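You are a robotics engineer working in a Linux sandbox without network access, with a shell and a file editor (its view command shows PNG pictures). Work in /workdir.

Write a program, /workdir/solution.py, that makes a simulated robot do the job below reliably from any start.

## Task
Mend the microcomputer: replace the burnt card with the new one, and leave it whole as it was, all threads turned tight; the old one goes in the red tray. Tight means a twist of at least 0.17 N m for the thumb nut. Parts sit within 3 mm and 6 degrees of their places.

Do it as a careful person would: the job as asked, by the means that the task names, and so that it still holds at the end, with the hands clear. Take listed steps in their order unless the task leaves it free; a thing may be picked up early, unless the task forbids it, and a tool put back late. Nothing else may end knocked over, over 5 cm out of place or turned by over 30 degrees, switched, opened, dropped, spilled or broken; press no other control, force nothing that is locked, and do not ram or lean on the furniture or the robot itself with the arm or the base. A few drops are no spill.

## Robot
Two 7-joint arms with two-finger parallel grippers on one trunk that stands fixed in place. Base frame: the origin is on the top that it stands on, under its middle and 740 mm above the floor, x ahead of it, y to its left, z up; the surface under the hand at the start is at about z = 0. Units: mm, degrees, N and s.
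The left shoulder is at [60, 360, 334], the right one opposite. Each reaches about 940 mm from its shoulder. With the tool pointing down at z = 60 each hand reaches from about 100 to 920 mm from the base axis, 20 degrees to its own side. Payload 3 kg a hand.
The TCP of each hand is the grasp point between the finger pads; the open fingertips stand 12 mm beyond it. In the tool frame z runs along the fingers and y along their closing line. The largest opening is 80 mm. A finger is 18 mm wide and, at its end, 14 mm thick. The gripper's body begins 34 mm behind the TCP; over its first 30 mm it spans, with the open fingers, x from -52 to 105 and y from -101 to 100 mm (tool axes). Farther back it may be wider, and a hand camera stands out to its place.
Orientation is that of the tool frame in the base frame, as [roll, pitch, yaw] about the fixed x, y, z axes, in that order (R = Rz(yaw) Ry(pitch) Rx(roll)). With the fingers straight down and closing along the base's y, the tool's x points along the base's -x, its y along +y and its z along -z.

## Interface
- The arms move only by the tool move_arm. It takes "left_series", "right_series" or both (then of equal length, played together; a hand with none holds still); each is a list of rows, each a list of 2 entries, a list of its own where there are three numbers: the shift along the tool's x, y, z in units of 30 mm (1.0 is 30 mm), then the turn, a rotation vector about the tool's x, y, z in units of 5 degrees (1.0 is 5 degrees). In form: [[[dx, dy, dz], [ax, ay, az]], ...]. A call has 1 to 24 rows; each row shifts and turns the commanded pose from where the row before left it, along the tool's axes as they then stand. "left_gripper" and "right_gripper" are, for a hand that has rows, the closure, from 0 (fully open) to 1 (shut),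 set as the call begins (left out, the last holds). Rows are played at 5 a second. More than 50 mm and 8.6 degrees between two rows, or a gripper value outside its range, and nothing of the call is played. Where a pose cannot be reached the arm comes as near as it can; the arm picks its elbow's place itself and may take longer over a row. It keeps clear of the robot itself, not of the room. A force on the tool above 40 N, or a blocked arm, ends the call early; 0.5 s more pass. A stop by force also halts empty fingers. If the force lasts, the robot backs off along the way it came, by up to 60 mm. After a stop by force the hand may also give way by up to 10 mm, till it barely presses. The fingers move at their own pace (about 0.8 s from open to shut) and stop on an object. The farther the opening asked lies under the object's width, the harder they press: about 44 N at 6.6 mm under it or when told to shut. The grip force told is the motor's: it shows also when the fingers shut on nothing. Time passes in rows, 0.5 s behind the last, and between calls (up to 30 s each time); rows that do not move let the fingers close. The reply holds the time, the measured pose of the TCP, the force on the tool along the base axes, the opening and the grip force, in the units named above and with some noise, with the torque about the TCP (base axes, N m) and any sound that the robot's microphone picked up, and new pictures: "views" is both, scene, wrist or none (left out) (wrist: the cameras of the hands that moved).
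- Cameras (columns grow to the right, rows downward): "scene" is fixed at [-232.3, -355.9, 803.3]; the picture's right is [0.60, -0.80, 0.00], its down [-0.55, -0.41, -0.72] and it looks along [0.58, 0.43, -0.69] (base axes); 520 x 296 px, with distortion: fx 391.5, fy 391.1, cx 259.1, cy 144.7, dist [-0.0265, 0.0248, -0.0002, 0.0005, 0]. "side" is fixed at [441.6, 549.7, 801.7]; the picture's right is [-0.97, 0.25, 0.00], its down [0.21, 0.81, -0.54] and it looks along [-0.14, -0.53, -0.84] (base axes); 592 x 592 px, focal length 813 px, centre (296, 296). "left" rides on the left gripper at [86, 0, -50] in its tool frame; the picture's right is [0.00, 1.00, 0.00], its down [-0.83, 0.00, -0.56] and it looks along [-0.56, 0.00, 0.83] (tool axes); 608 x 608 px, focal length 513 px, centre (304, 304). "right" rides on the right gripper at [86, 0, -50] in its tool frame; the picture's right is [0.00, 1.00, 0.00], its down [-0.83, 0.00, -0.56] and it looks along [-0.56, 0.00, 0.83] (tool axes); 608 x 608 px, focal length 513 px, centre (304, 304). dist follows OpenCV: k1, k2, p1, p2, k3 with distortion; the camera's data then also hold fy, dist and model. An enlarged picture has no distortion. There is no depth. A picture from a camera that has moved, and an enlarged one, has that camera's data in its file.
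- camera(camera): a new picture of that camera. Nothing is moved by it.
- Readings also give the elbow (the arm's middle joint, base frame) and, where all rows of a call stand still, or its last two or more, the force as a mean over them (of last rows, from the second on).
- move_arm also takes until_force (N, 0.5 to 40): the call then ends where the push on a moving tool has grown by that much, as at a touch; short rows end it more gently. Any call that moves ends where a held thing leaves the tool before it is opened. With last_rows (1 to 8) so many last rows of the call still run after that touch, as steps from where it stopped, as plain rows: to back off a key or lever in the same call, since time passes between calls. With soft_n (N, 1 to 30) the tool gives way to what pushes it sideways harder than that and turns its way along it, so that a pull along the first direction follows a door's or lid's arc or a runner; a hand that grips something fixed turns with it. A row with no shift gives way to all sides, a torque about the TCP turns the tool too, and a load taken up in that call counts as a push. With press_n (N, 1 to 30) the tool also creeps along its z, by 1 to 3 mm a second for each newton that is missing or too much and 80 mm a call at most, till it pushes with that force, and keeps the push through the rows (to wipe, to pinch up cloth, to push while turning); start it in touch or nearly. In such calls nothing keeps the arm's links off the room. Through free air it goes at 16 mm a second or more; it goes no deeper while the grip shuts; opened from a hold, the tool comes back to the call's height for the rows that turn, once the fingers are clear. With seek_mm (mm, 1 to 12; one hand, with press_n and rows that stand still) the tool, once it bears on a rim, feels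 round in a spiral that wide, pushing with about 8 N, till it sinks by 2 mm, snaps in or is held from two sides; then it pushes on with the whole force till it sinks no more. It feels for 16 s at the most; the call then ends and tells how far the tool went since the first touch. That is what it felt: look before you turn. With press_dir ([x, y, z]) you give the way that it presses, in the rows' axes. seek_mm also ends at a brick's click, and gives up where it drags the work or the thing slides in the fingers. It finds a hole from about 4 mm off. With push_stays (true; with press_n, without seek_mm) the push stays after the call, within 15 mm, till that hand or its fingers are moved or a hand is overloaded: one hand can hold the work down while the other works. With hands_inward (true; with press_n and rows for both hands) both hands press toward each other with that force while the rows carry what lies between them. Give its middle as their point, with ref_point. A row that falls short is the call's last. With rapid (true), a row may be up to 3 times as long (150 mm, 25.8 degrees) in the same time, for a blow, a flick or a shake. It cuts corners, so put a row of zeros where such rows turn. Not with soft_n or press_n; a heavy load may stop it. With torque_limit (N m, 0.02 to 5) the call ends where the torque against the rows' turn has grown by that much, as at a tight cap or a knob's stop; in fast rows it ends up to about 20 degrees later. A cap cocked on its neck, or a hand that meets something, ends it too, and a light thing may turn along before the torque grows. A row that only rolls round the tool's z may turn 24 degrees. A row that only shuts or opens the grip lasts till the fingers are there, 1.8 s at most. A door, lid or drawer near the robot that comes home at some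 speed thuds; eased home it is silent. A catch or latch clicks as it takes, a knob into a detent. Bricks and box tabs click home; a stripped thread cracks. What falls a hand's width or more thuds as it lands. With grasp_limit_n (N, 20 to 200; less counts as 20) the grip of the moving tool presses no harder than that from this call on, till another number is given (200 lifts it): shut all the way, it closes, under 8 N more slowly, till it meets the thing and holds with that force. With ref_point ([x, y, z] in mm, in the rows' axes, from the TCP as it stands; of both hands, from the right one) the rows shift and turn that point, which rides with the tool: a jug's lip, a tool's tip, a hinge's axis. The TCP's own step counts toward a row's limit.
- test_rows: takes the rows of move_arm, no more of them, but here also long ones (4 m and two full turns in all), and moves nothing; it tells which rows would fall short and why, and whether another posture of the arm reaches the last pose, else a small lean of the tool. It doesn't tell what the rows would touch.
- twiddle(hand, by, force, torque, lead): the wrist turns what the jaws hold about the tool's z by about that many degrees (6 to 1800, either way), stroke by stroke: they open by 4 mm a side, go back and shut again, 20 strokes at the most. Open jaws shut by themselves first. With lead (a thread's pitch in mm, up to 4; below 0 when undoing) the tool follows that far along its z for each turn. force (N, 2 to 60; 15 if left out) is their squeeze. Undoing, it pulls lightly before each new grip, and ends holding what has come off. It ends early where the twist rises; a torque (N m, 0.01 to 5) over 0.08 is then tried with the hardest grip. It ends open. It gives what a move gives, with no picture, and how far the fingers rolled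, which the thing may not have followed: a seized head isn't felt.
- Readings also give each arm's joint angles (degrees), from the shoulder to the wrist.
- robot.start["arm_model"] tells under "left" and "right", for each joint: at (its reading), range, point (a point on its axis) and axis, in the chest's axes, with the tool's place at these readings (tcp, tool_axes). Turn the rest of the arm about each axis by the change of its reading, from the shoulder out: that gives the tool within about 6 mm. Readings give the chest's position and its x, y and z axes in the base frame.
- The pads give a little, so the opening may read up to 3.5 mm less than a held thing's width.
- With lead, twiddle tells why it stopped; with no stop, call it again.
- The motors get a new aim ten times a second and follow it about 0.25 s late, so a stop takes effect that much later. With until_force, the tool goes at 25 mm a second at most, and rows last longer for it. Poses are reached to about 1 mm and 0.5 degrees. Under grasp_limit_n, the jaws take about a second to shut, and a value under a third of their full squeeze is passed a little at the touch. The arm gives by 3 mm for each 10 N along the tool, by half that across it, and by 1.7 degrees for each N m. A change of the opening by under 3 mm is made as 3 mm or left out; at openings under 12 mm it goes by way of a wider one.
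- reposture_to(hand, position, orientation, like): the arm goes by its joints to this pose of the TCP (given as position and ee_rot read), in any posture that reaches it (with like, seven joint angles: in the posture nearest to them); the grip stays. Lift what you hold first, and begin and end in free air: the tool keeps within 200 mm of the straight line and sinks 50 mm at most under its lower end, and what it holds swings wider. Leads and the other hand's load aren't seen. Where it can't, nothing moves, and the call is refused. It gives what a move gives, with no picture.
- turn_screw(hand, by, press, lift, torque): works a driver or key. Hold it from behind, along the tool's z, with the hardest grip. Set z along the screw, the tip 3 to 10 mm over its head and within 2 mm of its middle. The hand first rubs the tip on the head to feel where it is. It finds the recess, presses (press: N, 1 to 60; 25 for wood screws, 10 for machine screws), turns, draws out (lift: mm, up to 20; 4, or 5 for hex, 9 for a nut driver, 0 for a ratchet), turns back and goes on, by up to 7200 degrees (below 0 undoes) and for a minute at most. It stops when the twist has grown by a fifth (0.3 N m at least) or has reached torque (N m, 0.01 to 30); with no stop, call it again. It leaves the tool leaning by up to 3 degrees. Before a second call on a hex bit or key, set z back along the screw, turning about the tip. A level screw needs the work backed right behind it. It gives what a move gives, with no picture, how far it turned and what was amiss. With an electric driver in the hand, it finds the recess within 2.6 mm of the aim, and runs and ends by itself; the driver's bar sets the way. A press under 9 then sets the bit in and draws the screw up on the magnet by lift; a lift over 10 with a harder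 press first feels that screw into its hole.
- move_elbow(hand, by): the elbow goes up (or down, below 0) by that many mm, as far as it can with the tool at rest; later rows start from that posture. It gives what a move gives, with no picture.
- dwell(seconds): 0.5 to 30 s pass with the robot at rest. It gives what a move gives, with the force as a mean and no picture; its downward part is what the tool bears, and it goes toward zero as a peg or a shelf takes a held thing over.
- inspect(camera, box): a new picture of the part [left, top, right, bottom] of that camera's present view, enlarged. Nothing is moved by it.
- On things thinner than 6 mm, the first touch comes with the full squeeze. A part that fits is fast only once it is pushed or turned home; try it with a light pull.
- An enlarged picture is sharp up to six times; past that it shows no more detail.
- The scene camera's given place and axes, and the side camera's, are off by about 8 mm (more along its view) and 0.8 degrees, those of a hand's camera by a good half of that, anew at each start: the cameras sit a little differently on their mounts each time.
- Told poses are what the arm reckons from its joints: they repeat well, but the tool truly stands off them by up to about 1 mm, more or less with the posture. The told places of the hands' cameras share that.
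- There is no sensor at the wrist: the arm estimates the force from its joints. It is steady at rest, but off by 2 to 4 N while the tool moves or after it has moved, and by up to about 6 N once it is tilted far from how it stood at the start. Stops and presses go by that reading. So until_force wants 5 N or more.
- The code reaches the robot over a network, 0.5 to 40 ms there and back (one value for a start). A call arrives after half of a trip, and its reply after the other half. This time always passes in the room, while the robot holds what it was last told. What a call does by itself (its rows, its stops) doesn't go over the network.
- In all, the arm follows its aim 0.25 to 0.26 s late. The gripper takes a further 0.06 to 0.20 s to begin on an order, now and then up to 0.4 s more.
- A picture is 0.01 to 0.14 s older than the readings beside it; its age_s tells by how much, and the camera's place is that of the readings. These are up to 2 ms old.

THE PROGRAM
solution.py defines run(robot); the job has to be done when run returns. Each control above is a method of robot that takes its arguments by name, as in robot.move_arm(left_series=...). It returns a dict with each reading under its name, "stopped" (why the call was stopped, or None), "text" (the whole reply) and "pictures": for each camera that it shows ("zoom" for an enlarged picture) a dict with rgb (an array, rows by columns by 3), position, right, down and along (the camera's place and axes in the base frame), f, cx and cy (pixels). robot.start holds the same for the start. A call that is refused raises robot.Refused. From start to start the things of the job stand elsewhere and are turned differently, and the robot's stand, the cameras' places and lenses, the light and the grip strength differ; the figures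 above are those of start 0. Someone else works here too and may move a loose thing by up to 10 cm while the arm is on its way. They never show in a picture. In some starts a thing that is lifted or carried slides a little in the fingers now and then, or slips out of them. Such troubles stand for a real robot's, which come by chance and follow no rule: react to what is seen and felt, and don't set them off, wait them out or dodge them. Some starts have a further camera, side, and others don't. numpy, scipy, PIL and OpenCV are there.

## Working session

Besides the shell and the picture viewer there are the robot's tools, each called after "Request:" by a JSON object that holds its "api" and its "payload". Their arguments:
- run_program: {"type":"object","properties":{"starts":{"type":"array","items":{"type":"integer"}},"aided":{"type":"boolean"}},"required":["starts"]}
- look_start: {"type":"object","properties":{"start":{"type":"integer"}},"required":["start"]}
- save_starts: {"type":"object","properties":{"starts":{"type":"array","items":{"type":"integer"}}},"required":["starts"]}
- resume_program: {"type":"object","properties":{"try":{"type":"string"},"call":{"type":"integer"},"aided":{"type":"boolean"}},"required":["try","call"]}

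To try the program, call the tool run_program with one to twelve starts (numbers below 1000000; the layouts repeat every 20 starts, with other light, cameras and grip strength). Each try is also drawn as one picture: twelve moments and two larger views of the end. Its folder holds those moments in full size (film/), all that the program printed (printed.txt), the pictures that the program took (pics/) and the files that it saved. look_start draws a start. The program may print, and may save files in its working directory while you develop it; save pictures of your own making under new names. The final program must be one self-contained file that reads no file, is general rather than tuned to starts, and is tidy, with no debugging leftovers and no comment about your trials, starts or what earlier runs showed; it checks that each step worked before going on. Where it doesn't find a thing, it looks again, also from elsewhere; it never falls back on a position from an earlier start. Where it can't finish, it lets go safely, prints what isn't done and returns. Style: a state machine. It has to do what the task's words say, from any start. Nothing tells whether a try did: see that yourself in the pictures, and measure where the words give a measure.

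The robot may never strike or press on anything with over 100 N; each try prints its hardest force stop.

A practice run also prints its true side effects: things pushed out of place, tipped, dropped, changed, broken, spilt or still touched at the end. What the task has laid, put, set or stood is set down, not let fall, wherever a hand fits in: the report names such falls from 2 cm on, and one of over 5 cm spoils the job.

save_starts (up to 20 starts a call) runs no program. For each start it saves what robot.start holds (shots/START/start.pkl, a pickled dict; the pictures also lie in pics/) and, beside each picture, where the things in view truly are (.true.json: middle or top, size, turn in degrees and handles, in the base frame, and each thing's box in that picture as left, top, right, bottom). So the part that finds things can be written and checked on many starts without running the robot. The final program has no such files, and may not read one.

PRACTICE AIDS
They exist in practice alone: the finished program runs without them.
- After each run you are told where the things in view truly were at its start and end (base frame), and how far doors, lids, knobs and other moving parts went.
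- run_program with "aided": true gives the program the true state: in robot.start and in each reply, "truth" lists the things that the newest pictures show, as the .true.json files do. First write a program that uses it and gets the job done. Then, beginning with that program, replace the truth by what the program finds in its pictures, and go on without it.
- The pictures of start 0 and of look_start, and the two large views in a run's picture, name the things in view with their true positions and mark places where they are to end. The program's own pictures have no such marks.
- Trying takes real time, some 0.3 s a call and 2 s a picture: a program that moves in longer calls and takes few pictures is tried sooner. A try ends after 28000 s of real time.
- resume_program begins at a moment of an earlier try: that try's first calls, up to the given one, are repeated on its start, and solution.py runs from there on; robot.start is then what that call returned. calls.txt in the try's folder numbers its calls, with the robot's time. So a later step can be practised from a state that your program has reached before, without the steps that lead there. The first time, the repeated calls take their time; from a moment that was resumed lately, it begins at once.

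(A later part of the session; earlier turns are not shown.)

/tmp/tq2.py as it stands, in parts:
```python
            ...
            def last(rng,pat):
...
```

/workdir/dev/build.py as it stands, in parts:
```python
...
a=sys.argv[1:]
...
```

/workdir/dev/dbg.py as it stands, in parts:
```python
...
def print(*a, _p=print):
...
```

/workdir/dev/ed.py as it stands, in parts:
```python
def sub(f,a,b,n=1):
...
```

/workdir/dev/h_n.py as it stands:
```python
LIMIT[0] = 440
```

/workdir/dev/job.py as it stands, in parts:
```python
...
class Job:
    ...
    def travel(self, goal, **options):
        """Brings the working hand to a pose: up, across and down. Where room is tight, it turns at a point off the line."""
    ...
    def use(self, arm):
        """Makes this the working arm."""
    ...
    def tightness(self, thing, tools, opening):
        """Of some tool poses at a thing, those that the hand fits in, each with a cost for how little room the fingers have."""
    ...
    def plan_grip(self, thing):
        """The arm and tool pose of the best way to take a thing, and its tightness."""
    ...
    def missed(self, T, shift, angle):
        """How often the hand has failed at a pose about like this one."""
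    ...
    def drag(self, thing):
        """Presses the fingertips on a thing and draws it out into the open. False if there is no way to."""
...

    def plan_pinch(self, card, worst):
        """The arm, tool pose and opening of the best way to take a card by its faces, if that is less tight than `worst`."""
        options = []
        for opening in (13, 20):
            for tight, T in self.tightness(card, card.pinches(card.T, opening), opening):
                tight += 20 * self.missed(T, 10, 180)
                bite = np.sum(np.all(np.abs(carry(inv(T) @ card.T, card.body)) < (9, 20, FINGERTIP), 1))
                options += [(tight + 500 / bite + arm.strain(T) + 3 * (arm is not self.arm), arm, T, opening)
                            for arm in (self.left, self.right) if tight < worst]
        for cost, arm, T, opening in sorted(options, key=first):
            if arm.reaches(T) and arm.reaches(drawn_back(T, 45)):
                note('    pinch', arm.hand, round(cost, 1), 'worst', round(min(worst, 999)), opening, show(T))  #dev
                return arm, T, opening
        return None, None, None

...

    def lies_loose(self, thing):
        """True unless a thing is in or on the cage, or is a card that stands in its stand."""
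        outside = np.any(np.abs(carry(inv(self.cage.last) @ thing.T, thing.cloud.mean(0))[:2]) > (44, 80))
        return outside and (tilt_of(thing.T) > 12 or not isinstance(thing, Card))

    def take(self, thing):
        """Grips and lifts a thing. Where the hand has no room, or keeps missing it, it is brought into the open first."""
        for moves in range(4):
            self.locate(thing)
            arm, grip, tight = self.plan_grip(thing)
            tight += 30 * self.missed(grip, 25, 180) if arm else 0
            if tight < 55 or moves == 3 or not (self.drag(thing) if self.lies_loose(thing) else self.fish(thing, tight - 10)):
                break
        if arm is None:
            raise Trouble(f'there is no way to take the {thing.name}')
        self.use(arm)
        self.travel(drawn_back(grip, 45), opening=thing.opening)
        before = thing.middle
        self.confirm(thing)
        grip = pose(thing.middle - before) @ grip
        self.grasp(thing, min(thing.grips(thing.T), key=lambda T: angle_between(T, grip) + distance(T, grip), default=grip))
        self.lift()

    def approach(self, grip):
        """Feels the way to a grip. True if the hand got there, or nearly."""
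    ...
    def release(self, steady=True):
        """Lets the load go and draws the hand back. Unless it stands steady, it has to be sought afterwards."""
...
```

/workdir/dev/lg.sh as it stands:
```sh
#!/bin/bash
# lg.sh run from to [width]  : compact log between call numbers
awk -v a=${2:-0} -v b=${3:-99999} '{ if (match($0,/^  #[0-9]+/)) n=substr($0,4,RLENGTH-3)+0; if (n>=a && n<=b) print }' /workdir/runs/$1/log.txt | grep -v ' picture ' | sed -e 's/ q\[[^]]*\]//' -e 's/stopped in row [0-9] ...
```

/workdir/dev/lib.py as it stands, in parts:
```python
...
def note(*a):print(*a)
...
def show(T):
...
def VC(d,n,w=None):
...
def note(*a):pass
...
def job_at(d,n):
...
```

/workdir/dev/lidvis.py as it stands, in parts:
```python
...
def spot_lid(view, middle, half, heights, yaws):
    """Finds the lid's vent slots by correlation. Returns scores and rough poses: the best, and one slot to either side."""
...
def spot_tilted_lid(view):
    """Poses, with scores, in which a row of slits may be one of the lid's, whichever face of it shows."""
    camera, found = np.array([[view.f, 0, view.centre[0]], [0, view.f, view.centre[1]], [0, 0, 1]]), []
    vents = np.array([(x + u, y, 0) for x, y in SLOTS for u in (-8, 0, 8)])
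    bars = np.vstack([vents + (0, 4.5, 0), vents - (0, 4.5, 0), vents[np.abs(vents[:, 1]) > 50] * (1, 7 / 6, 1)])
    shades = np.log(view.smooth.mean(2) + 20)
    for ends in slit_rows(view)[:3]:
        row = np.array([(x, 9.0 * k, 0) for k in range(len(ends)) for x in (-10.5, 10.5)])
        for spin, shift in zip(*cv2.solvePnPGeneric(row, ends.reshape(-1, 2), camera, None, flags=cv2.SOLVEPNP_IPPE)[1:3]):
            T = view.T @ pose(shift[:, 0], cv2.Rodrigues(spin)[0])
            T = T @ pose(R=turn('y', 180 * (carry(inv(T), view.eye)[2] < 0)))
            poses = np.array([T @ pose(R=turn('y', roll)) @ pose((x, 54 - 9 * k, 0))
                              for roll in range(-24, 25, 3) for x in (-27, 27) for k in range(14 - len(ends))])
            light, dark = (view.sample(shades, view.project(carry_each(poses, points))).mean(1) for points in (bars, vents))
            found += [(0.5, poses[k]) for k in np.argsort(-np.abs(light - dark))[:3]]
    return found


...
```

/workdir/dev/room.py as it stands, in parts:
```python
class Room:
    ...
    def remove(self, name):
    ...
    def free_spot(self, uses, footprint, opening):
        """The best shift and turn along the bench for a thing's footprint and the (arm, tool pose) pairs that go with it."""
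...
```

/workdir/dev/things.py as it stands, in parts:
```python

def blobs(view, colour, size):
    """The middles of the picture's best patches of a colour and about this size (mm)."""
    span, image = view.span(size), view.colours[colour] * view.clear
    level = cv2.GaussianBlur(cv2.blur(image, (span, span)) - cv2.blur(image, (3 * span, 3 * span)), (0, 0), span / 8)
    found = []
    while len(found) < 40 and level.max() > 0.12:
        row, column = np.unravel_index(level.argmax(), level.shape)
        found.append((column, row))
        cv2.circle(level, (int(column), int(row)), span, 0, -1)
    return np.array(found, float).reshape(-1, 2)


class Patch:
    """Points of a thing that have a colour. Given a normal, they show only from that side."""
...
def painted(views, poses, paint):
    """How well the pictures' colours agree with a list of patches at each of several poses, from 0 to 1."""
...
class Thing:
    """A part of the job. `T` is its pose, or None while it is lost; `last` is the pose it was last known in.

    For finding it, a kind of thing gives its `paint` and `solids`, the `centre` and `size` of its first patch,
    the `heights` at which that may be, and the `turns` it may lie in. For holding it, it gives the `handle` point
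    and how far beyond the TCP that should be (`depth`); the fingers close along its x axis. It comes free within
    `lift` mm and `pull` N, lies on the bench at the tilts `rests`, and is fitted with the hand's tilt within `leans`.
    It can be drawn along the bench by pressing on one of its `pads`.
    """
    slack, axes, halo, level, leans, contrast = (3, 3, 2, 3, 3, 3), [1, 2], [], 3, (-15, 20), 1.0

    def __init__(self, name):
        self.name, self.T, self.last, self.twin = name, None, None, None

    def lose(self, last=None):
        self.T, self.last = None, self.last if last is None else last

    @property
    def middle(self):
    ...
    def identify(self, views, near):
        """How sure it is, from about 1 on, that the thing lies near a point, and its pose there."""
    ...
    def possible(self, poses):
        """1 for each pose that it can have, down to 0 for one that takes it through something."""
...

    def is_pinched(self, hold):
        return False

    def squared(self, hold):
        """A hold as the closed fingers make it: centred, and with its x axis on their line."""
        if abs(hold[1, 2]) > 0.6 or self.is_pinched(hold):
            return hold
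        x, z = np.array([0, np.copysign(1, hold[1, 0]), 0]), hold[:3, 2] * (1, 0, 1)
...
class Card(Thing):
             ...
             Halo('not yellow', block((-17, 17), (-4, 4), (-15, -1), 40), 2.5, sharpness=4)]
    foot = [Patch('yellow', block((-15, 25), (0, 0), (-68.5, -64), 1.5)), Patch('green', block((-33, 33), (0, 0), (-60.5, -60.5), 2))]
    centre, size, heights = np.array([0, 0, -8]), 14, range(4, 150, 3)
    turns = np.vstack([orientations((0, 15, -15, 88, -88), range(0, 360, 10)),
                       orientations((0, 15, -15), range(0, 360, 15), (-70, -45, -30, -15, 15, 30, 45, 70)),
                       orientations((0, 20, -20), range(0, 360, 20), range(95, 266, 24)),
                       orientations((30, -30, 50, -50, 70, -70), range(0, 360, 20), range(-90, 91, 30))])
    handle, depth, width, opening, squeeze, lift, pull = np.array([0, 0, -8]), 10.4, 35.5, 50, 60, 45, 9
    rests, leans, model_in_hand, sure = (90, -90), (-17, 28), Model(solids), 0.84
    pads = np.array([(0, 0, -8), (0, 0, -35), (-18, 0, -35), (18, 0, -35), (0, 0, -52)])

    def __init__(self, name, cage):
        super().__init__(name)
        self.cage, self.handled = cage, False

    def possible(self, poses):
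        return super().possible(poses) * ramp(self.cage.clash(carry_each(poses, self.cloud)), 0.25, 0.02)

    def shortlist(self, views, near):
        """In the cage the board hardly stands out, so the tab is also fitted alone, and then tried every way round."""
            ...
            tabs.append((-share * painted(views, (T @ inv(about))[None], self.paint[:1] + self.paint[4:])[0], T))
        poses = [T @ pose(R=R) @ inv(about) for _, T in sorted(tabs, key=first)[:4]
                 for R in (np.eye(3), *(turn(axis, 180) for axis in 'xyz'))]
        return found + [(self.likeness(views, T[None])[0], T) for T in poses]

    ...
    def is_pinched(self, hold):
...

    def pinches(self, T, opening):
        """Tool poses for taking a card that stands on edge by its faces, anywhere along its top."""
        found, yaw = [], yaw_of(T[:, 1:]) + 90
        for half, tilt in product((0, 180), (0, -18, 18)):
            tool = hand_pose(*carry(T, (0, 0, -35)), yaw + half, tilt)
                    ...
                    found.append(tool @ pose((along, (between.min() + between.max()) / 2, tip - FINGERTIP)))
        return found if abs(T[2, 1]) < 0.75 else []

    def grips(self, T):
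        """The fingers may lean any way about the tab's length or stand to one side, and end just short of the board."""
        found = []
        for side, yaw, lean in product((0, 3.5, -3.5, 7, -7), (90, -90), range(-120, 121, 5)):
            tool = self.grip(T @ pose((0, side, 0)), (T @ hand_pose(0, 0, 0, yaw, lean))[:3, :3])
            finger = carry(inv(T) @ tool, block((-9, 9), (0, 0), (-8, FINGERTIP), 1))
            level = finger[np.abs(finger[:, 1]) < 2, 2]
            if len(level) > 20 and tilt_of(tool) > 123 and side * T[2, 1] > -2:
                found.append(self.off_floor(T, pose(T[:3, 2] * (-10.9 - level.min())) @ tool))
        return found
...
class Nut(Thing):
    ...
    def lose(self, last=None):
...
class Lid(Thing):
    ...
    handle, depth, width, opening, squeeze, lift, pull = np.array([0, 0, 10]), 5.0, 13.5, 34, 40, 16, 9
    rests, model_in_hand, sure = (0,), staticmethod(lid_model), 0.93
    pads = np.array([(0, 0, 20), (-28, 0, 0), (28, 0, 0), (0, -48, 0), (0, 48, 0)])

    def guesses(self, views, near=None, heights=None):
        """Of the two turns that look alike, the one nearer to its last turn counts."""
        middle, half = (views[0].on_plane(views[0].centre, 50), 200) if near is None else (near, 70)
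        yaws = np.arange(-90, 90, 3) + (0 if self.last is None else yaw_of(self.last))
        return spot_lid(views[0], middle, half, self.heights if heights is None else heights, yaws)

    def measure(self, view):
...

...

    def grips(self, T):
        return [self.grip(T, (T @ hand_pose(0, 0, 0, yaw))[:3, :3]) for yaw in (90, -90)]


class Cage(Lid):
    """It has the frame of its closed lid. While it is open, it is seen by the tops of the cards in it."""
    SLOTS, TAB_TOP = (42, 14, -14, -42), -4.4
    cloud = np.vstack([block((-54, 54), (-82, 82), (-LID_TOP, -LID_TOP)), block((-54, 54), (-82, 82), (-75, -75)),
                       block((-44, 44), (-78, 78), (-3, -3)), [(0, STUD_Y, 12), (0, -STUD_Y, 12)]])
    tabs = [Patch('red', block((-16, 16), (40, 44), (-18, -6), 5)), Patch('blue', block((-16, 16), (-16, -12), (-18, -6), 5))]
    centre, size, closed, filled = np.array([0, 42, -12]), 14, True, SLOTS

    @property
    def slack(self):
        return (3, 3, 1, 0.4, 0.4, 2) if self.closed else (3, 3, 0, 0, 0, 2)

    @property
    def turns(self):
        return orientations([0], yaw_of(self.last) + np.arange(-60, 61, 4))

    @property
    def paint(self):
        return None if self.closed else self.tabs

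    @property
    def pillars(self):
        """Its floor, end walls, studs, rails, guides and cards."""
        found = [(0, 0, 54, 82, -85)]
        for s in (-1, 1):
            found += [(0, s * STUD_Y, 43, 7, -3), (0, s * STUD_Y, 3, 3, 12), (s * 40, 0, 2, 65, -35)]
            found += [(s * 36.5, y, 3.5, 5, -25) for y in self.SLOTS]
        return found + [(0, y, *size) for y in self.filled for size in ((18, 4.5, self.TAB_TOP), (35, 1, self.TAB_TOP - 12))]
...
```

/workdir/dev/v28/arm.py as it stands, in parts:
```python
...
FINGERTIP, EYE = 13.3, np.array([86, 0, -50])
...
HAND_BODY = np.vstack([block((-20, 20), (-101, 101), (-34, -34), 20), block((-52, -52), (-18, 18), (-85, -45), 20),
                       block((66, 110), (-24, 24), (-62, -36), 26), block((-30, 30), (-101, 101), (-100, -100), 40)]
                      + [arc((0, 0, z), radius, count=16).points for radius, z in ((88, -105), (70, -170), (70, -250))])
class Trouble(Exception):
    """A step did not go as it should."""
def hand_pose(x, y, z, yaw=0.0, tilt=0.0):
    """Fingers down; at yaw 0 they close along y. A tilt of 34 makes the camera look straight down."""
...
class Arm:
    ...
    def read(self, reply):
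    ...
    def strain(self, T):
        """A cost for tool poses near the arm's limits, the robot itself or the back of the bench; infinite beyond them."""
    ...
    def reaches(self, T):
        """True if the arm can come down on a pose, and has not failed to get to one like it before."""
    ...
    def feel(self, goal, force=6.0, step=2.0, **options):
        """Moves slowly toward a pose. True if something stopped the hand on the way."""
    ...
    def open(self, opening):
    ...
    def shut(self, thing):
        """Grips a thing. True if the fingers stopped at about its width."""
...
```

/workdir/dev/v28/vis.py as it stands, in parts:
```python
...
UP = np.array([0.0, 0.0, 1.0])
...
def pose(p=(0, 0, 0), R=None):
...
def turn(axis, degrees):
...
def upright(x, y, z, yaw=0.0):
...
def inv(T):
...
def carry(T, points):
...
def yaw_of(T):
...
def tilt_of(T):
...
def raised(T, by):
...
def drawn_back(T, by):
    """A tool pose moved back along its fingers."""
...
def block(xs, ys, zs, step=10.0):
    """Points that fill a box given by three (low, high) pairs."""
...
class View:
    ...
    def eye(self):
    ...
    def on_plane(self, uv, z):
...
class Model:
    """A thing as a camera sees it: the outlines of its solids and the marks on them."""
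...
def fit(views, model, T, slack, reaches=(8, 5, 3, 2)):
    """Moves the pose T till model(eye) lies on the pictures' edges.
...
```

```bash
cd /workdir/dev; ./py <<'EOF'
from ed import sub
sub('lidvis.py', '''            found += [(0.5, poses[k]) for k in np.argsort(-np.abs(light - dark))[:3]]
    return found
''', '''            found += [fit([view], lid_model, start, (3, 3, 3, 4, 8, 3), (10, 6, 3, 2))
                      for start in poses[np.argsort(-np.abs(light - dark))[:3]] if start[2, 3] > -25]
    return sorted(((share - 0.1, T) for T, share in found), key=first, reverse=True)[:3]
''')
sub('things.py', '''    def is_pinched(self, hold):
        return False

''', '''    def is_pinched(self, hold):
        return False

    def pinches(self, T, opening):
        return []

''')
sub('things.py', '''    It can be drawn along the bench by pressing on one of its `pads`.
    """
    slack, axes, halo, level, leans, contrast = (3, 3, 2, 3, 3, 3), [1, 2], [], 3, (-15, 20), 1.0
''', '''    It can be drawn along the bench by pressing on one of its `pads`. A flat thing can be pinched by its faces,
    with the fingers at one of the `gapes`; it then hangs free within `drop` mm.
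    """
    slack, axes, halo, level, leans, contrast, gapes = (3, 3, 2, 3, 3, 3), [1, 2], [], 3, (-15, 20), 1.0, ()
''')
sub('things.py', '''    def pinches(self, T, opening):
        return []

''', '')
sub('things.py', '''    rests, leans, model_in_hand, sure = (90, -90), (-17, 28), Model(solids), 0.84
''', '''    rests, leans, model_in_hand, sure, gapes, drop = (90, -90), (-17, 28), Model(solids), 0.84, (13, 20), 90
''')
sub('things.py', '''        return found if abs(T[2, 1]) < 0.75 else []

''', '''        return found if abs(T[2, 1]) < 0.75 else []

    def weakness(self, hold):
        """A cost for a pinch that has little of the card in it."""
        return 500 / np.sum(np.all(np.abs(carry(hold, self.body)) < (9, 20, FINGERTIP), 1))

    def hanging(self, hold):
        """The hold that comes of a pinch, the tool pose over the origin in which it is let go, and the room it falls in."""
        return hold, hand_pose(0, 0, 40), block((-50, 50), (-60, 60), (0, 0))

''')
sub('things.py', '''    rests, model_in_hand, sure = (0,), staticmethod(lid_model), 0.93
    pads = np.array([(0, 0, 20), (-28, 0, 0), (28, 0, 0), (0, -48, 0), (0, 48, 0)])

    def guesses(self, views, near=None, heights=None):
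        """Of the two turns that look alike, the one nearer to its last turn counts."""
        middle, half = (views[0].on_plane(views[0].centre, 50), 200) if near is None else (near, 70)
        yaws = np.arange(-90, 90, 3) + (0 if self.last is None else yaw_of(self.last))
        return spot_lid(views[0], middle, half, self.heights if heights is None else heights, yaws)
''', '''    rests, model_in_hand, sure, gapes, drop = (0,), staticmethod(lid_model), 0.93, (22, 36), 160
    pads = np.array([(0, 0, 20), (-28, 0, 0), (28, 0, 0), (0, -48, 0), (0, 48, 0), *product((-25, 25), (-66, 66), [0])])
    faces = [Patch('dark', block((-4, 4), (-15, 15), (15, 15), 4), UP), Patch('not dark', block((-8, 8), (-15, 15), (0, 0), 4), -UP)]
    BITE, LAYING = 13.0, 42.0

    def guesses(self, views, near=None, heights=None):
        """Level poses at the given heights; without them, poses of any tilt."""
        middle, half = (views[0].on_plane(views[0].centre, 50), 200) if near is None else (near, 70)
        yaws = np.arange(-90, 90, 3) + (0 if self.last is None else yaw_of(self.last))
        if heights is not None:
            return spot_lid(views[0], middle, half, heights, yaws)
        found = spot_lid(views[0], middle, half, self.heights, yaws) + spot_tilted_lid(views[0])
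        return [(score, self.right_way(views, T)) for score, T in found]

    def right_way(self, views, T):
        """Puts the handle on the face that shows one. Of the two turns that look alike, the one nearer to its last counts."""
        poses = T @ HALF_TURNS
        return poses[np.argmax(painted(views, poses, self.faces) * self.possible(poses) + poses[:, :3, 1] @ self.last[:3, 1] / 100)]
''')
sub('things.py', '''        return [self.grip(T, (T @ hand_pose(0, 0, 0, yaw))[:3, :3]) for yaw in (90, -90)]
''', '''        return [self.grip(T, (T @ hand_pose(0, 0, 0, yaw))[:3, :3]) for yaw in (90, -90)]

    def pinches(self, T, opening):
        """Tool poses for taking a lid that is steep or upside down by an edge, which may lie slanted between the fingers."""
        found = []
        for (yaw, half, length), along, slant, side in product(
                ((0, 45, 60), (180, 45, 60), (90, 82, 30), (-90, 82, 30)), np.linspace(-1, 1, 7), range(-60, 61, 4), (90, -90)):
            across = self.BITE * np.tan(np.radians(slant))
            tool = (T @ upright(0, 0, -1, yaw) @ pose((half, along * length, 0), turn('y', slant - 90))
                    @ upright(-across / 2, 0, self.BITE - FINGERTIP, side))
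            if 1.2 * abs(across) < opening - 8 and tilt_of(tool) > 140:
                found.append(tool)
        return found if tilt_of(T) > 25 else []

    def weakness(self, hold):
        """A cost for a pinch that is off to one side of its middle."""
        return np.hypot(*hold[:2, 3]) / 3

    def hanging(self, hold):
        """It swings into line with the fingers, and is let go aslant, so that it falls with its handle up."""
        up = np.sign(hold[1, 2])
        edge = pose((0, 0, FINGERTIP - self.BITE))
        hold = edge @ pose(R=turn('x', -np.degrees(np.arctan(hold[2, 2] / hold[1, 2])))) @ inv(edge) @ hold
        hold[1, 3] = up
        tool = hand_pose(0, 0, 0) @ pose(R=turn('x', -up * self.LAYING))
        points = carry(tool @ hold, self.cloud)
        points[:, 2] -= points[:, 2].min()
        height = max(2 - carry(tool @ hold, self.cloud)[:, 2].min(), 6 - carry(tool, HAND_BODY)[:, 2].min())
        return hold, raised(tool, height), points - np.outer(points[:, 2], 0.6 * tool[:3, 2])
''')
sub('things.py', '''        poses = [T @ pose(R=R) @ inv(about) for _, T in sorted(tabs, key=first)[:4]
                 for R in (np.eye(3), *(turn(axis, 180) for axis in 'xyz'))]
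''', '''        poses = [T @ half_turn @ inv(about) for _, T in sorted(tabs, key=first)[:4] for half_turn in HALF_TURNS]
''')
sub('things.py', '''

def blobs(view''', '''

HALF_TURNS = np.array([pose(), *(pose(R=turn(axis, 180)) for axis in 'xyz')])


def blobs(view''')
s=open('job.py').read()
a=s.index("    def plan_pinch("); b=s.index("    def lies_loose(")
s=s[:a]+'''    def plan_pinch(self, thing, worst):
        """The arm, tool pose and opening of the best way to take a thing by its faces, if that is less tight than `worst`."""
        options = []
        for opening in thing.gapes:
            for tight, T in self.tightness(thing, thing.pinches(thing.T, opening), opening):
                tight += 20 * self.missed(T, 10, 180)
                options += [(tight + thing.weakness(inv(T) @ thing.T) + arm.strain(T) + 3 * (arm is not self.arm), arm, T, opening)
                            for arm in (self.left, self.right) if tight < worst]
        for cost, arm, T, opening in sorted(options, key=first):
            if arm.reaches(T) and arm.reaches(drawn_back(T, 45)):
                note('    pinch', arm.hand, round(cost, 1), 'worst', round(min(worst, 999)), opening, show(T))  #dev
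                return arm, T, opening
        return None, None, None

    def fish(self, thing, worst):
        """Lifts a wedged card or an upset lid by its faces, and lays it on the bench. False if there is no way to."""
        arm, grip, opening = self.plan_pinch(thing, worst)
        if arm is None:
            return False
        self.use(arm)
        self.travel(drawn_back(grip, 45), opening=opening)
        self.approach(grip)
        self.misses.append(grip)
        hold, low, footprint = thing.hanging(inv(arm.T) @ thing.T)
        arm.shut(thing)
        if arm.width < 0.3 or arm.feel(raised(arm.T, thing.drop), 12, 2.5):
            arm.open(opening)
            thing.lose()
            raise Trouble(f'the {thing.name} cannot be lifted by its faces')
        thing.T = arm.T @ hold
        self.hold(thing)
        spot = self.room.free_spot([(arm, low)], footprint, thing.opening)
        note('    spot', show(spot))  #dev
        if spot is None:
            raise Trouble(f'there is no room for the {thing.name}')
        self.travel(raised(spot @ low, 70))
        arm.feel(spot @ low, 5, 2)
        self.release(steady=False)
        return True

'''+s[b:]
open('job.py','w').write(s)
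sub('job.py','''    def take(self, thing):
        """Grips''','''    def bring_out(self, thing, tight):
        """Tries to get a thing into the open. False if there is no way to."""
        loose = self.lies_loose(thing)
        return ((thing is self.lid or not loose) and self.fish(thing, tight - 10)) or (loose and self.drag(thing))

    def take(self, thing):
        """Grips''')
sub('job.py',"not (self.drag(thing) if self.lies_loose(thing) else self.fish(thing, tight - 10)):","not self.bring_out(thing, tight):")
EOF
./py <<'EOF'
from lib import *
import lib
d='030_start158'
job=job_at(d,173); lid=job.lid
views=[VC(d,175),VC(d,178)]; t=time.time()
s,T=lid.identify(views,np.array([307.8,157,15])); print(s,show(T),time.time()-t)
job.found(lid,T)
print(job.plan_grip(lid), job.lies_loose(lid))
t=time.time(); print(len(lid.pinches(T,36)))
arm,G,o=job.plan_pinch(lid,1e9); print(arm and arm.hand,show(G),o,time.time()-t)
if arm:
    print(list(job.tightness(lid,[G],o))[0][0], arm.strain(G), show(inv(G)@T))
    h,low,fp=lid.hanging(inv(G)@T); print(show(h),show(low),show(low@h),tilt_of(low@h),fp.min(0),fp.max(0))
    arm.T=raised(G,160); job.room.remove('lid'); print(show(job.room.free_spot([(arm,low)],fp,34)))
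EOF
```

```text
1.4081798356160309 [336.72 118.48 24.72 | 179.95 -3.74 -167.06] 3.7868709564208984
(None, None, inf) True
168
right [311.22 186.90 32.31 | 150.05 3.74 12.94] 36 0.22164487838745117
4.5 5.9854693951534985 [10.00 59.26 42.17 | -30.00 0.00 -180.00]
[10.00 -1.00 72.55 | -90.00 0.00 180.00] [0.00 0.00 117.52 | -138.00 0.00 -180.00] [-10.00 -49.29 64.28 | 48.00 -0.00 0.00] 48.00000000000004 [ -55.   -102.67    0.  ] [ 35.    56.   176.22]
[308.00 404.00 0.00 | 0.00 0.00 180.00]
```

```bash
cd /workdir/dev; cat h_n2.py; echo 'LIMIT[0] = 235' > h_n.py; python build.py ../runs/030_start158/state_0173.bin h_n.py
```

```text
def hook(job):
    LIMIT[0] = _N[0] + 170
2331 lines
```

Request:
{"api": "resume_program", "payload": {"try": "030_start158", "call": 173, "aided": true}}

```text
start 158: the program ran to its end; ended at 464 s after 62 calls; force stops 2, the hardest at 40 N; side effects: none; picture: runs/032_start158/film.png
truly, at the start (base frame, mm): cage lid middle [230.0, 90.0, 115.0], turned -90.0 degrees; processor card middle [230.0, 132.0, 66.0], turned -90.0 degrees; new card middle [102.0, 117.0, 41.0], turned -128.0 degrees; program card middle [230.0, 76.0, 66.0], turned -90.0 degrees; serial card middle [230.0, 48.0, 66.0], turned -90.0 degrees; thumb nut middle [230.0, 162.0, 114.0], turned -90.0 degrees; thumb nut middle [230.0, 18.0, 114.0], turned -90.0 degrees; burnt card middle [230.0, 104.0, 66.0], turned -90.0 degrees; red tray top [263.0, -102.0, 4.0], turned 118.0 degrees; leaflet middle [515.0, 185.0, 133.0], turned -85.0 degrees; white rig board middle [373.0, -260.0, 11.0], turned -88.0 degrees; leaflet middle [590.0, -420.0, 133.0], turned -90.0 degrees; red tray middle [263.0, -102.0, 13.0], turned -62.0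 degrees; red rig board middle [283.0, -260.0, 11.0], turned -93.0 degrees; nylon spacer middle [211.0, -207.0, 8.0], turned -90.0 degrees
truly, at the end (base frame, mm): cage lid middle [337.0, 436.0, 13.0], turned 84.0 degrees; processor card middle [229.0, 132.0, 66.0], turned -89.0 degrees; new card middle [102.0, 117.0, 41.0], turned -128.0 degrees; program card middle [229.0, 76.0, 66.0], turned -89.0 degrees; serial card middle [230.0, 48.0, 66.0], turned -89.0 degrees; thumb nut middle [293.0, 245.0, 9.0], turned -58.0 degrees; thumb nut middle [355.0, -28.0, 9.0], turned -30.0 degrees; burnt card middle [229.0, 104.0, 66.0], turned -89.0 degrees; red tray top [263.0, -102.0, 4.0], turned 118.0 degrees; leaflet middle [515.0, 185.0, 133.0], turned -85.0 degrees; card cage middle [229.0, 90.0, 58.0], turned -89.0 degrees; card stand middle [102.0, 118.0, 22.0], turned -128.0 degrees; pink chip case middle [217.0, -954.0, 10.0], turned -95.0 degrees; white kit box left side middle [108.0, -1032.0, 2.0], turned to 0.0 degrees (shut 90.0, open 0.0); black cartridge middle [220.0, -876.0, 9.0], turned -84.0 degrees; white kit box left back ear middle [203.0, -1032.0, 2.0], turned to 0.0 degrees (shut 90.0, open 0.0)
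truly, parts that move: white kit box left side turns from 90 (shut) to 0 (open) degrees: 0 at the start, 0 to 0 on the way, 0 at the end; white kit box left back ear turns from 90 (shut) to 0 (open) degrees: 0 at the start, 0 to 0 on the way, 0 at the end
put the lid aside: the lid slipped out of the fingers
CRASH RuntimeError('call limit')
```

```bash
cd /workdir/dev; ./lq.sh 032_start158 173 240 200
```

```text
#174 t312.7 L travel<views_of<locate p[307.7 160.2 165.0] y-100.1 F[1.1, -0.7, -0.6] T0.19 w80.2 
#176 t315.3 L travel<views_of<locate p[312.3 156.8 165.0] y-180.0 F[0.0, -0.8, -0.7] T0.01 w80.2 
#177 t316.2 L raise_elbow<travel<views_of p[312.4 157.0 164.9] y-179.7 F[0.0, -0.9, -0.7] T0.0 w80.2 left hand out of reach, approached as far as the arm can: row 1
examine lid [307.8 157.   15. ] 1.41 [336.73 118.50 24.74 | 179.99 -3.79 -167.06]
pinch right 33.5 worst 999 36 [311.23 186.93 32.29 | 150.01 3.79 12.94]
#179 t323.4 L travel<withdraw<use p[228.6 89.3 359.9] y-90.8 F[0.1, -0.2, 1.5] T0.02 w80.2 
#180 t325.6 L swing<stand_by<withdraw p[440.5 360.0 400.0] y0.1 F[1.5, -0.9, -1.8] T0.13 w80.2 
#181 t328.9 L swing<stand_by<withdraw p[111.3 947.5 399.7] y84.7 F[2.4, -1.3, -2.8] T-0.05 w80.2 
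#182 t332.8 R swing<use<fish p[440.4 -360.1 399.9] y0.1 F[-0.5, 0.1, 0.1] T0.08 w35.7 
#183 t335.5 R swing<use<fish p[228.5 90.0 359.4] y89.4 F[0.8, -1.0, 0.2] T0.15 w35.7 
#184 t339.9 R travel<fish<bring_out p[308.9 208.7 150.7] y195.4 F[-0.7, -0.8, 0.0] T0.0 w35.7 
#185 t341.3 R go<travel<fish p[308.4 209.6 71.0] y195.2 F[0.5, 0.5, 0.3] T0.1 w35.7 
#186 t342.0 R go<approach<fish p[308.9 204.6 62.3] y194.6 F[-0.4, 0.6, 1.6] T0.04 w35.7 
#187 t343.8 R feel<approach<fish p[312.0 189.5 37.7] y195.2 F[0.7, 0.6, 1.0] T0.13 w35.7 
#188 t345.3 R feel<approach<fish p[310.9 186.9 32.9] y195.2 F[0.9, 0.1, 1.7] T-0.02 w35.7 
#189 t346.5 R shut<fish<bring_out p[311.2 187.6 36.0] y195.0 F[0.2, 0.6, 6.9] T0.05 w12.5 
#190 t352.0 R feel<fish<bring_out p[310.6 184.8 92.7] y195.0 F[0.6, -1.1, 0.2] T-0.04 w5.7 
#191 t357.3 R feel<fish<bring_out p[309.9 183.0 151.5] y195.2 F[0.7, 0.5, -1.8] T0.03 w2.7 
#192 t361.1 R feel<fish<bring_out p[309.6 182.1 191.0] y195.2 F[0.5, -0.1, -1.1] T0.08 w2.7 
spot [308 404 0 | 0 0 180]
routes [ 335. 1090. 1116. 1162. 1272. 1182.  440.  304.  971. 1301. 1268. 1448. 1468. 1260.  969.  277. 1106.]
#193 t367.1 R travel<fish<bring_out p[308.0 402.7 186.9] y180.3 F[0.7, -0.2, -1.0] T0.26 w2.7 
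#194 t370.9 R feel<fish<bring_out p[308.0 403.5 152.6] y180.1 F[1.0, -1.1, 0.9] T0.31 w0.0 the held thing left the tool; the commanded pose is now the measured one
TROUBLE put the lid aside the lid slipped out of the fingers
#195 t373.2 R feel<back_off p[308.1 403.6 197.3] y180.1 F[0.3, -0.1, -0.7] T0.2 w0.0 
STATE put the lid aside call 195
#196 t377.1 R travel<withdraw<use p[228.8 89.2 359.5] y89.3 F[-0.1, 0.9, 0.9] T-0.01 w0.0 
#197 t380.7 R swing<stand_by<withdraw p[440.1 -360.7 399.6] y0.0 F[0.2, 0.2, 0.1] T0.18 w0.0 
#198 t383.9 R swing<stand_by<withdraw p[111.3 -948.2 399.9] y-84.8 F[1.4, 0.7, 0.1] T0.07 w0.0 
#199 t387.0 L swing<use<views_of p[439.9 358.8 399.8] y-0.2 F[1.2, 0.6, 0.7] T0.02 w80.2 
#200 t389.4 L swing<use<views_of p[228.6 89.6 360.3] y-90.6 F[1.4, 2.0, -1.1] T-0.04 w80.2 
#201 t392.6 L travel<views_of<locate p[363.3 436.7 156.0] y-19.8 F[0.5, -1.3, -2.3] T-0.18 w80.2 
#203 t395.9 L travel<views_of<locate p[325.8 494.6 159.6] y-100.5 F[-0.1, -2.6, -1.4] T-0.02 w80.2 
#204 t397.6 L raise_elbow<travel<views_of p[325.7 494.3 159.5] y-100.2 F[-0.4, 0.5, -2.1] T0.08 w80.2 left hand out of reach, approached as far as the arm can: row 1
examine lid [318.03 452.77  15.  ] 1.51 [329.84 428.34 2.71 | 0.04 0.06 174.47]
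drag left 31.5 [334.39 428.34 44.20 | 180 -20 180] [336.32 449.90 44.20 | 180 -20 135]
#206 t407.4 L travel<drag<bring_out p[334.3 428.3 150.3] y0.1 F[0.2, -0.7, -2.4] T-0.04 w12.2 
#207 t408.9 L raise_elbow<travel<drag p[334.4 428.5 150.2] y-0.0 F[0.3, -1.2, -1.1] T-0.09 w12.2 left hand out of reach, approached as far as the arm can: row 1
#208 t410.2 L go<travel<drag p[334.4 428.0 89.1] y0.1 F[-0.6, -1.4, -0.1] T0.02 w12.2 
#209 t412.4 L feel<drag<bring_out p[334.5 428.0 52.2] y-0.0 F[0.5, -1.2, -2.1] T-0.08 w12.2 
#210 t415.6 L feel<drag<bring_out p[334.3 427.9 39.5] y0.0 F[0.4, 0.5, -0.4] T0.05 w12.2 TOUCH
#211 t417.3 L drag<bring_out<take p[336.2 436.5 39.4] y-6.0 F[-2.2, -1.4, 0.8] T-0.14 w12.2  | the force on the tool passed its limit at 40 N (the readings are from after the stop); the commanded pose
#212 t418.6 L go<drag<bring_out p[335.6 436.2 84.4] y-6.0 F[0.2, -1.1, -2.6] T-0.19 w12.2 
#213 t419.6 L go<rise<travel p[336.4 435.8 150.0] y-6.0 F[-0.5, -1.1, -2.0] T-0.14 w12.2 
#214 t420.8 L travel<views_of<locate p[377.9 437.1 150.2] y-20.1 F[-0.5, -0.6, -1.0] T-0.14 w80.2 
#215 t421.5 L go<travel<views_of p[378.3 436.4 144.9] y-20.0 F[0.7, 0.0, -0.8] T-0.01 w80.2 
#217 t422.3 L go<rise<travel p[378.5 436.0 149.3] y-19.9 F[1.9, 0.4, -2.4] T-0.02 w80.2 
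#218 t425.6 L travel<views_of<locate p[339.8 495.5 149.9] y-100.0 F[0.8, 1.3, -1.4] T0.02 w80.2 
#219 t426.4 L go<travel<views_of p[340.6 494.9 147.2] y-99.9 F[0.2, 0.6, -0.7] T0.06 w80.2 
examine lid [333.1  453.12   2.71] 1.49 [331.96 433.79 2.72 | -0 0.14 174.03]
drag left 34.0 [308.39 435.15 24.22 | 180 -20 160] [345.97 470.52 24.22 | -180 -20 140]
#221 t432.9 L go<rise<travel p[340.6 494.4 150.3] y-99.9 F[0.0, 1.3, -3.1] T0.04 w80.2 
#222 t436.4 L travel<drag<bring_out p[308.4 436.2 150.3] y-20.0 F[2.4, 1.0, -4.4] T-0.03 w11.8 
#223 t438.1 L raise_elbow<travel<drag p[308.2 435.8 149.9] y-20.1 F[1.2, -1.3, -2.1] T-0.14 w11.8 left hand out of reach, approached as far as the arm can: row 1 | 
#224 t439.6 L go<travel<drag p[308.8 435.4 69.9] y-20.1 F[1.2, -2.0, 0.7] T0.0 w11.8 
#225 t441.8 L feel<drag<bring_out p[308.6 435.5 31.9] y-20.0 F[0.7, -0.1, -1.2] T-0.01 w11.8 
#226 t445.3 L feel<drag<bring_out p[308.8 435.7 17.7] y-20.0 F[1.0, -1.0, -1.9] T0.02 w11.8  | TOUCH
#227 t446.5 L drag<bring_out<take p[312.3 437.9 17.8] y-20.0 F[0.8, -0.2, -1.0] T-0.06 w11.4  | the force on the tool passed its limit at 40 N (the readings are from after the stop); the commanded pos
#228 t447.6 L go<drag<bring_out p[311.5 437.8 62.8] y-20.0 F[2.5, -1.5, -1.9] T-0.09 w11.8 
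#229 t448.9 L go<rise<travel p[311.9 437.0 149.6] y-20.1 F[0.6, -0.4, -1.5] T-0.13 w11.8 
#230 t450.2 L travel<views_of<locate p[365.1 462.9 153.1] y-20.2 F[-0.7, -0.2, -1.1] T0.06 w80.2 
#232 t452.8 L travel<views_of<locate p[367.7 465.0 152.6] y-99.9 F[2.2, -0.1, -1.6] T-0.07 w80.2 
examine lid [367.66 461.19   2.72] 1.49 [336.77 435.51 2.45 | 0.04 -0.01 173.10]
drag left 38.6 [307.51 375.92 23.95 | 180 -20 -140] [324.59 416.91 23.95 | -180 -20 -160]
#234 t462.7 L travel<drag<bring_out p[308.1 376.2 150.3] y40.2 F[1.5, -1.4, -1.0] T-0.07 w11.8 
#235 t463.9 L raise_elbow<travel<drag p[308.1 376.0 150.1] y40.0 F[0.8, 1.0, -1.7] T0.06 w11.8 left hand out of reach, approached as far as the arm can: row 1 | 
Traceback (most recent call last):
File "solution.py", line 2319, in develop
job.run(d['state'])
~~~~~~~^^^^^^^^^^^^
File "solution.py", line 1414, in run
state = action(*things) or (names + [None])[names.index(state) + 1]
~~~~~~^^^^^^^^^
File "solution.py", line 2005, in park
self.take(thing)
~~~~~~~~~^^^^^^^
File "solution.py", line 1795, in take
if tight < 55 or moves == 3 or not self.bring_out(thing, tight):
~~~~~~~~~~~~~~^^^^^^^^^^^^^^
File "solution.py", line 1787, in bring_out
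return ((thing is self.lid or not loose) and self.fish(thing, tight - 10)) or (loose and self.drag(thing))
~~~~~~~~~^^^^^^^
File "solution.py", line 1728, in drag
self.travel(raised(path[0], 45), opening=PRESS_OPENING)
~~~~~~~~~~~^^^^^^^^^^^^^^^^^^^^^^^^^^^^^^^^^^^^^^^^^^^^
File "solution.py", line 1487, in travel
arm.descend(goal) if arm.load else arm.go(goal, 20)
~~~~~~^^^^^^^^^^
File "solution.py", line 658, in go
self.go_along(self.path((self.T, goal), step), step, **options)
~~~~~~~~~~~~~^^^^^^^^^^^^^^^^^^^^^^^^^^^^^^^^^^^^^^^^^^^^^^^^^^
File "solution.py", line 653, in go_along
if self.follow(path, step, **options):
~~~~~~~~~~~^^^^^^^^^^^^^^^^^^^^^^^
File "solution.py", line 642, in follow
if self.play(self.rows(path, step), **options):
~~~~~~~~~^^^^^^^^^^^^^^^^^^^^^^^^^^^^^^^^^^
File "solution.py", line 624, in play
stopped = self.read(self.robot.move_arm(**{self.hand + '_series': rows[start:start + 24]}, **options))
~~~~~~~~~~~~~~~~~~~^^^^^^^^^^^^^^^^^^^^^^^^^^^^^^^^^^^^^^^^^^^^^^^^^^^^^^^^^^^^^^
File "solution.py", line 2275, in g
if _N[0] > LIMIT[0]: raise RuntimeError('call limit')
^^^^^^^^^^^^^^^^^^^^^^^^^^^^^^^^
RuntimeError: call limit

END
```

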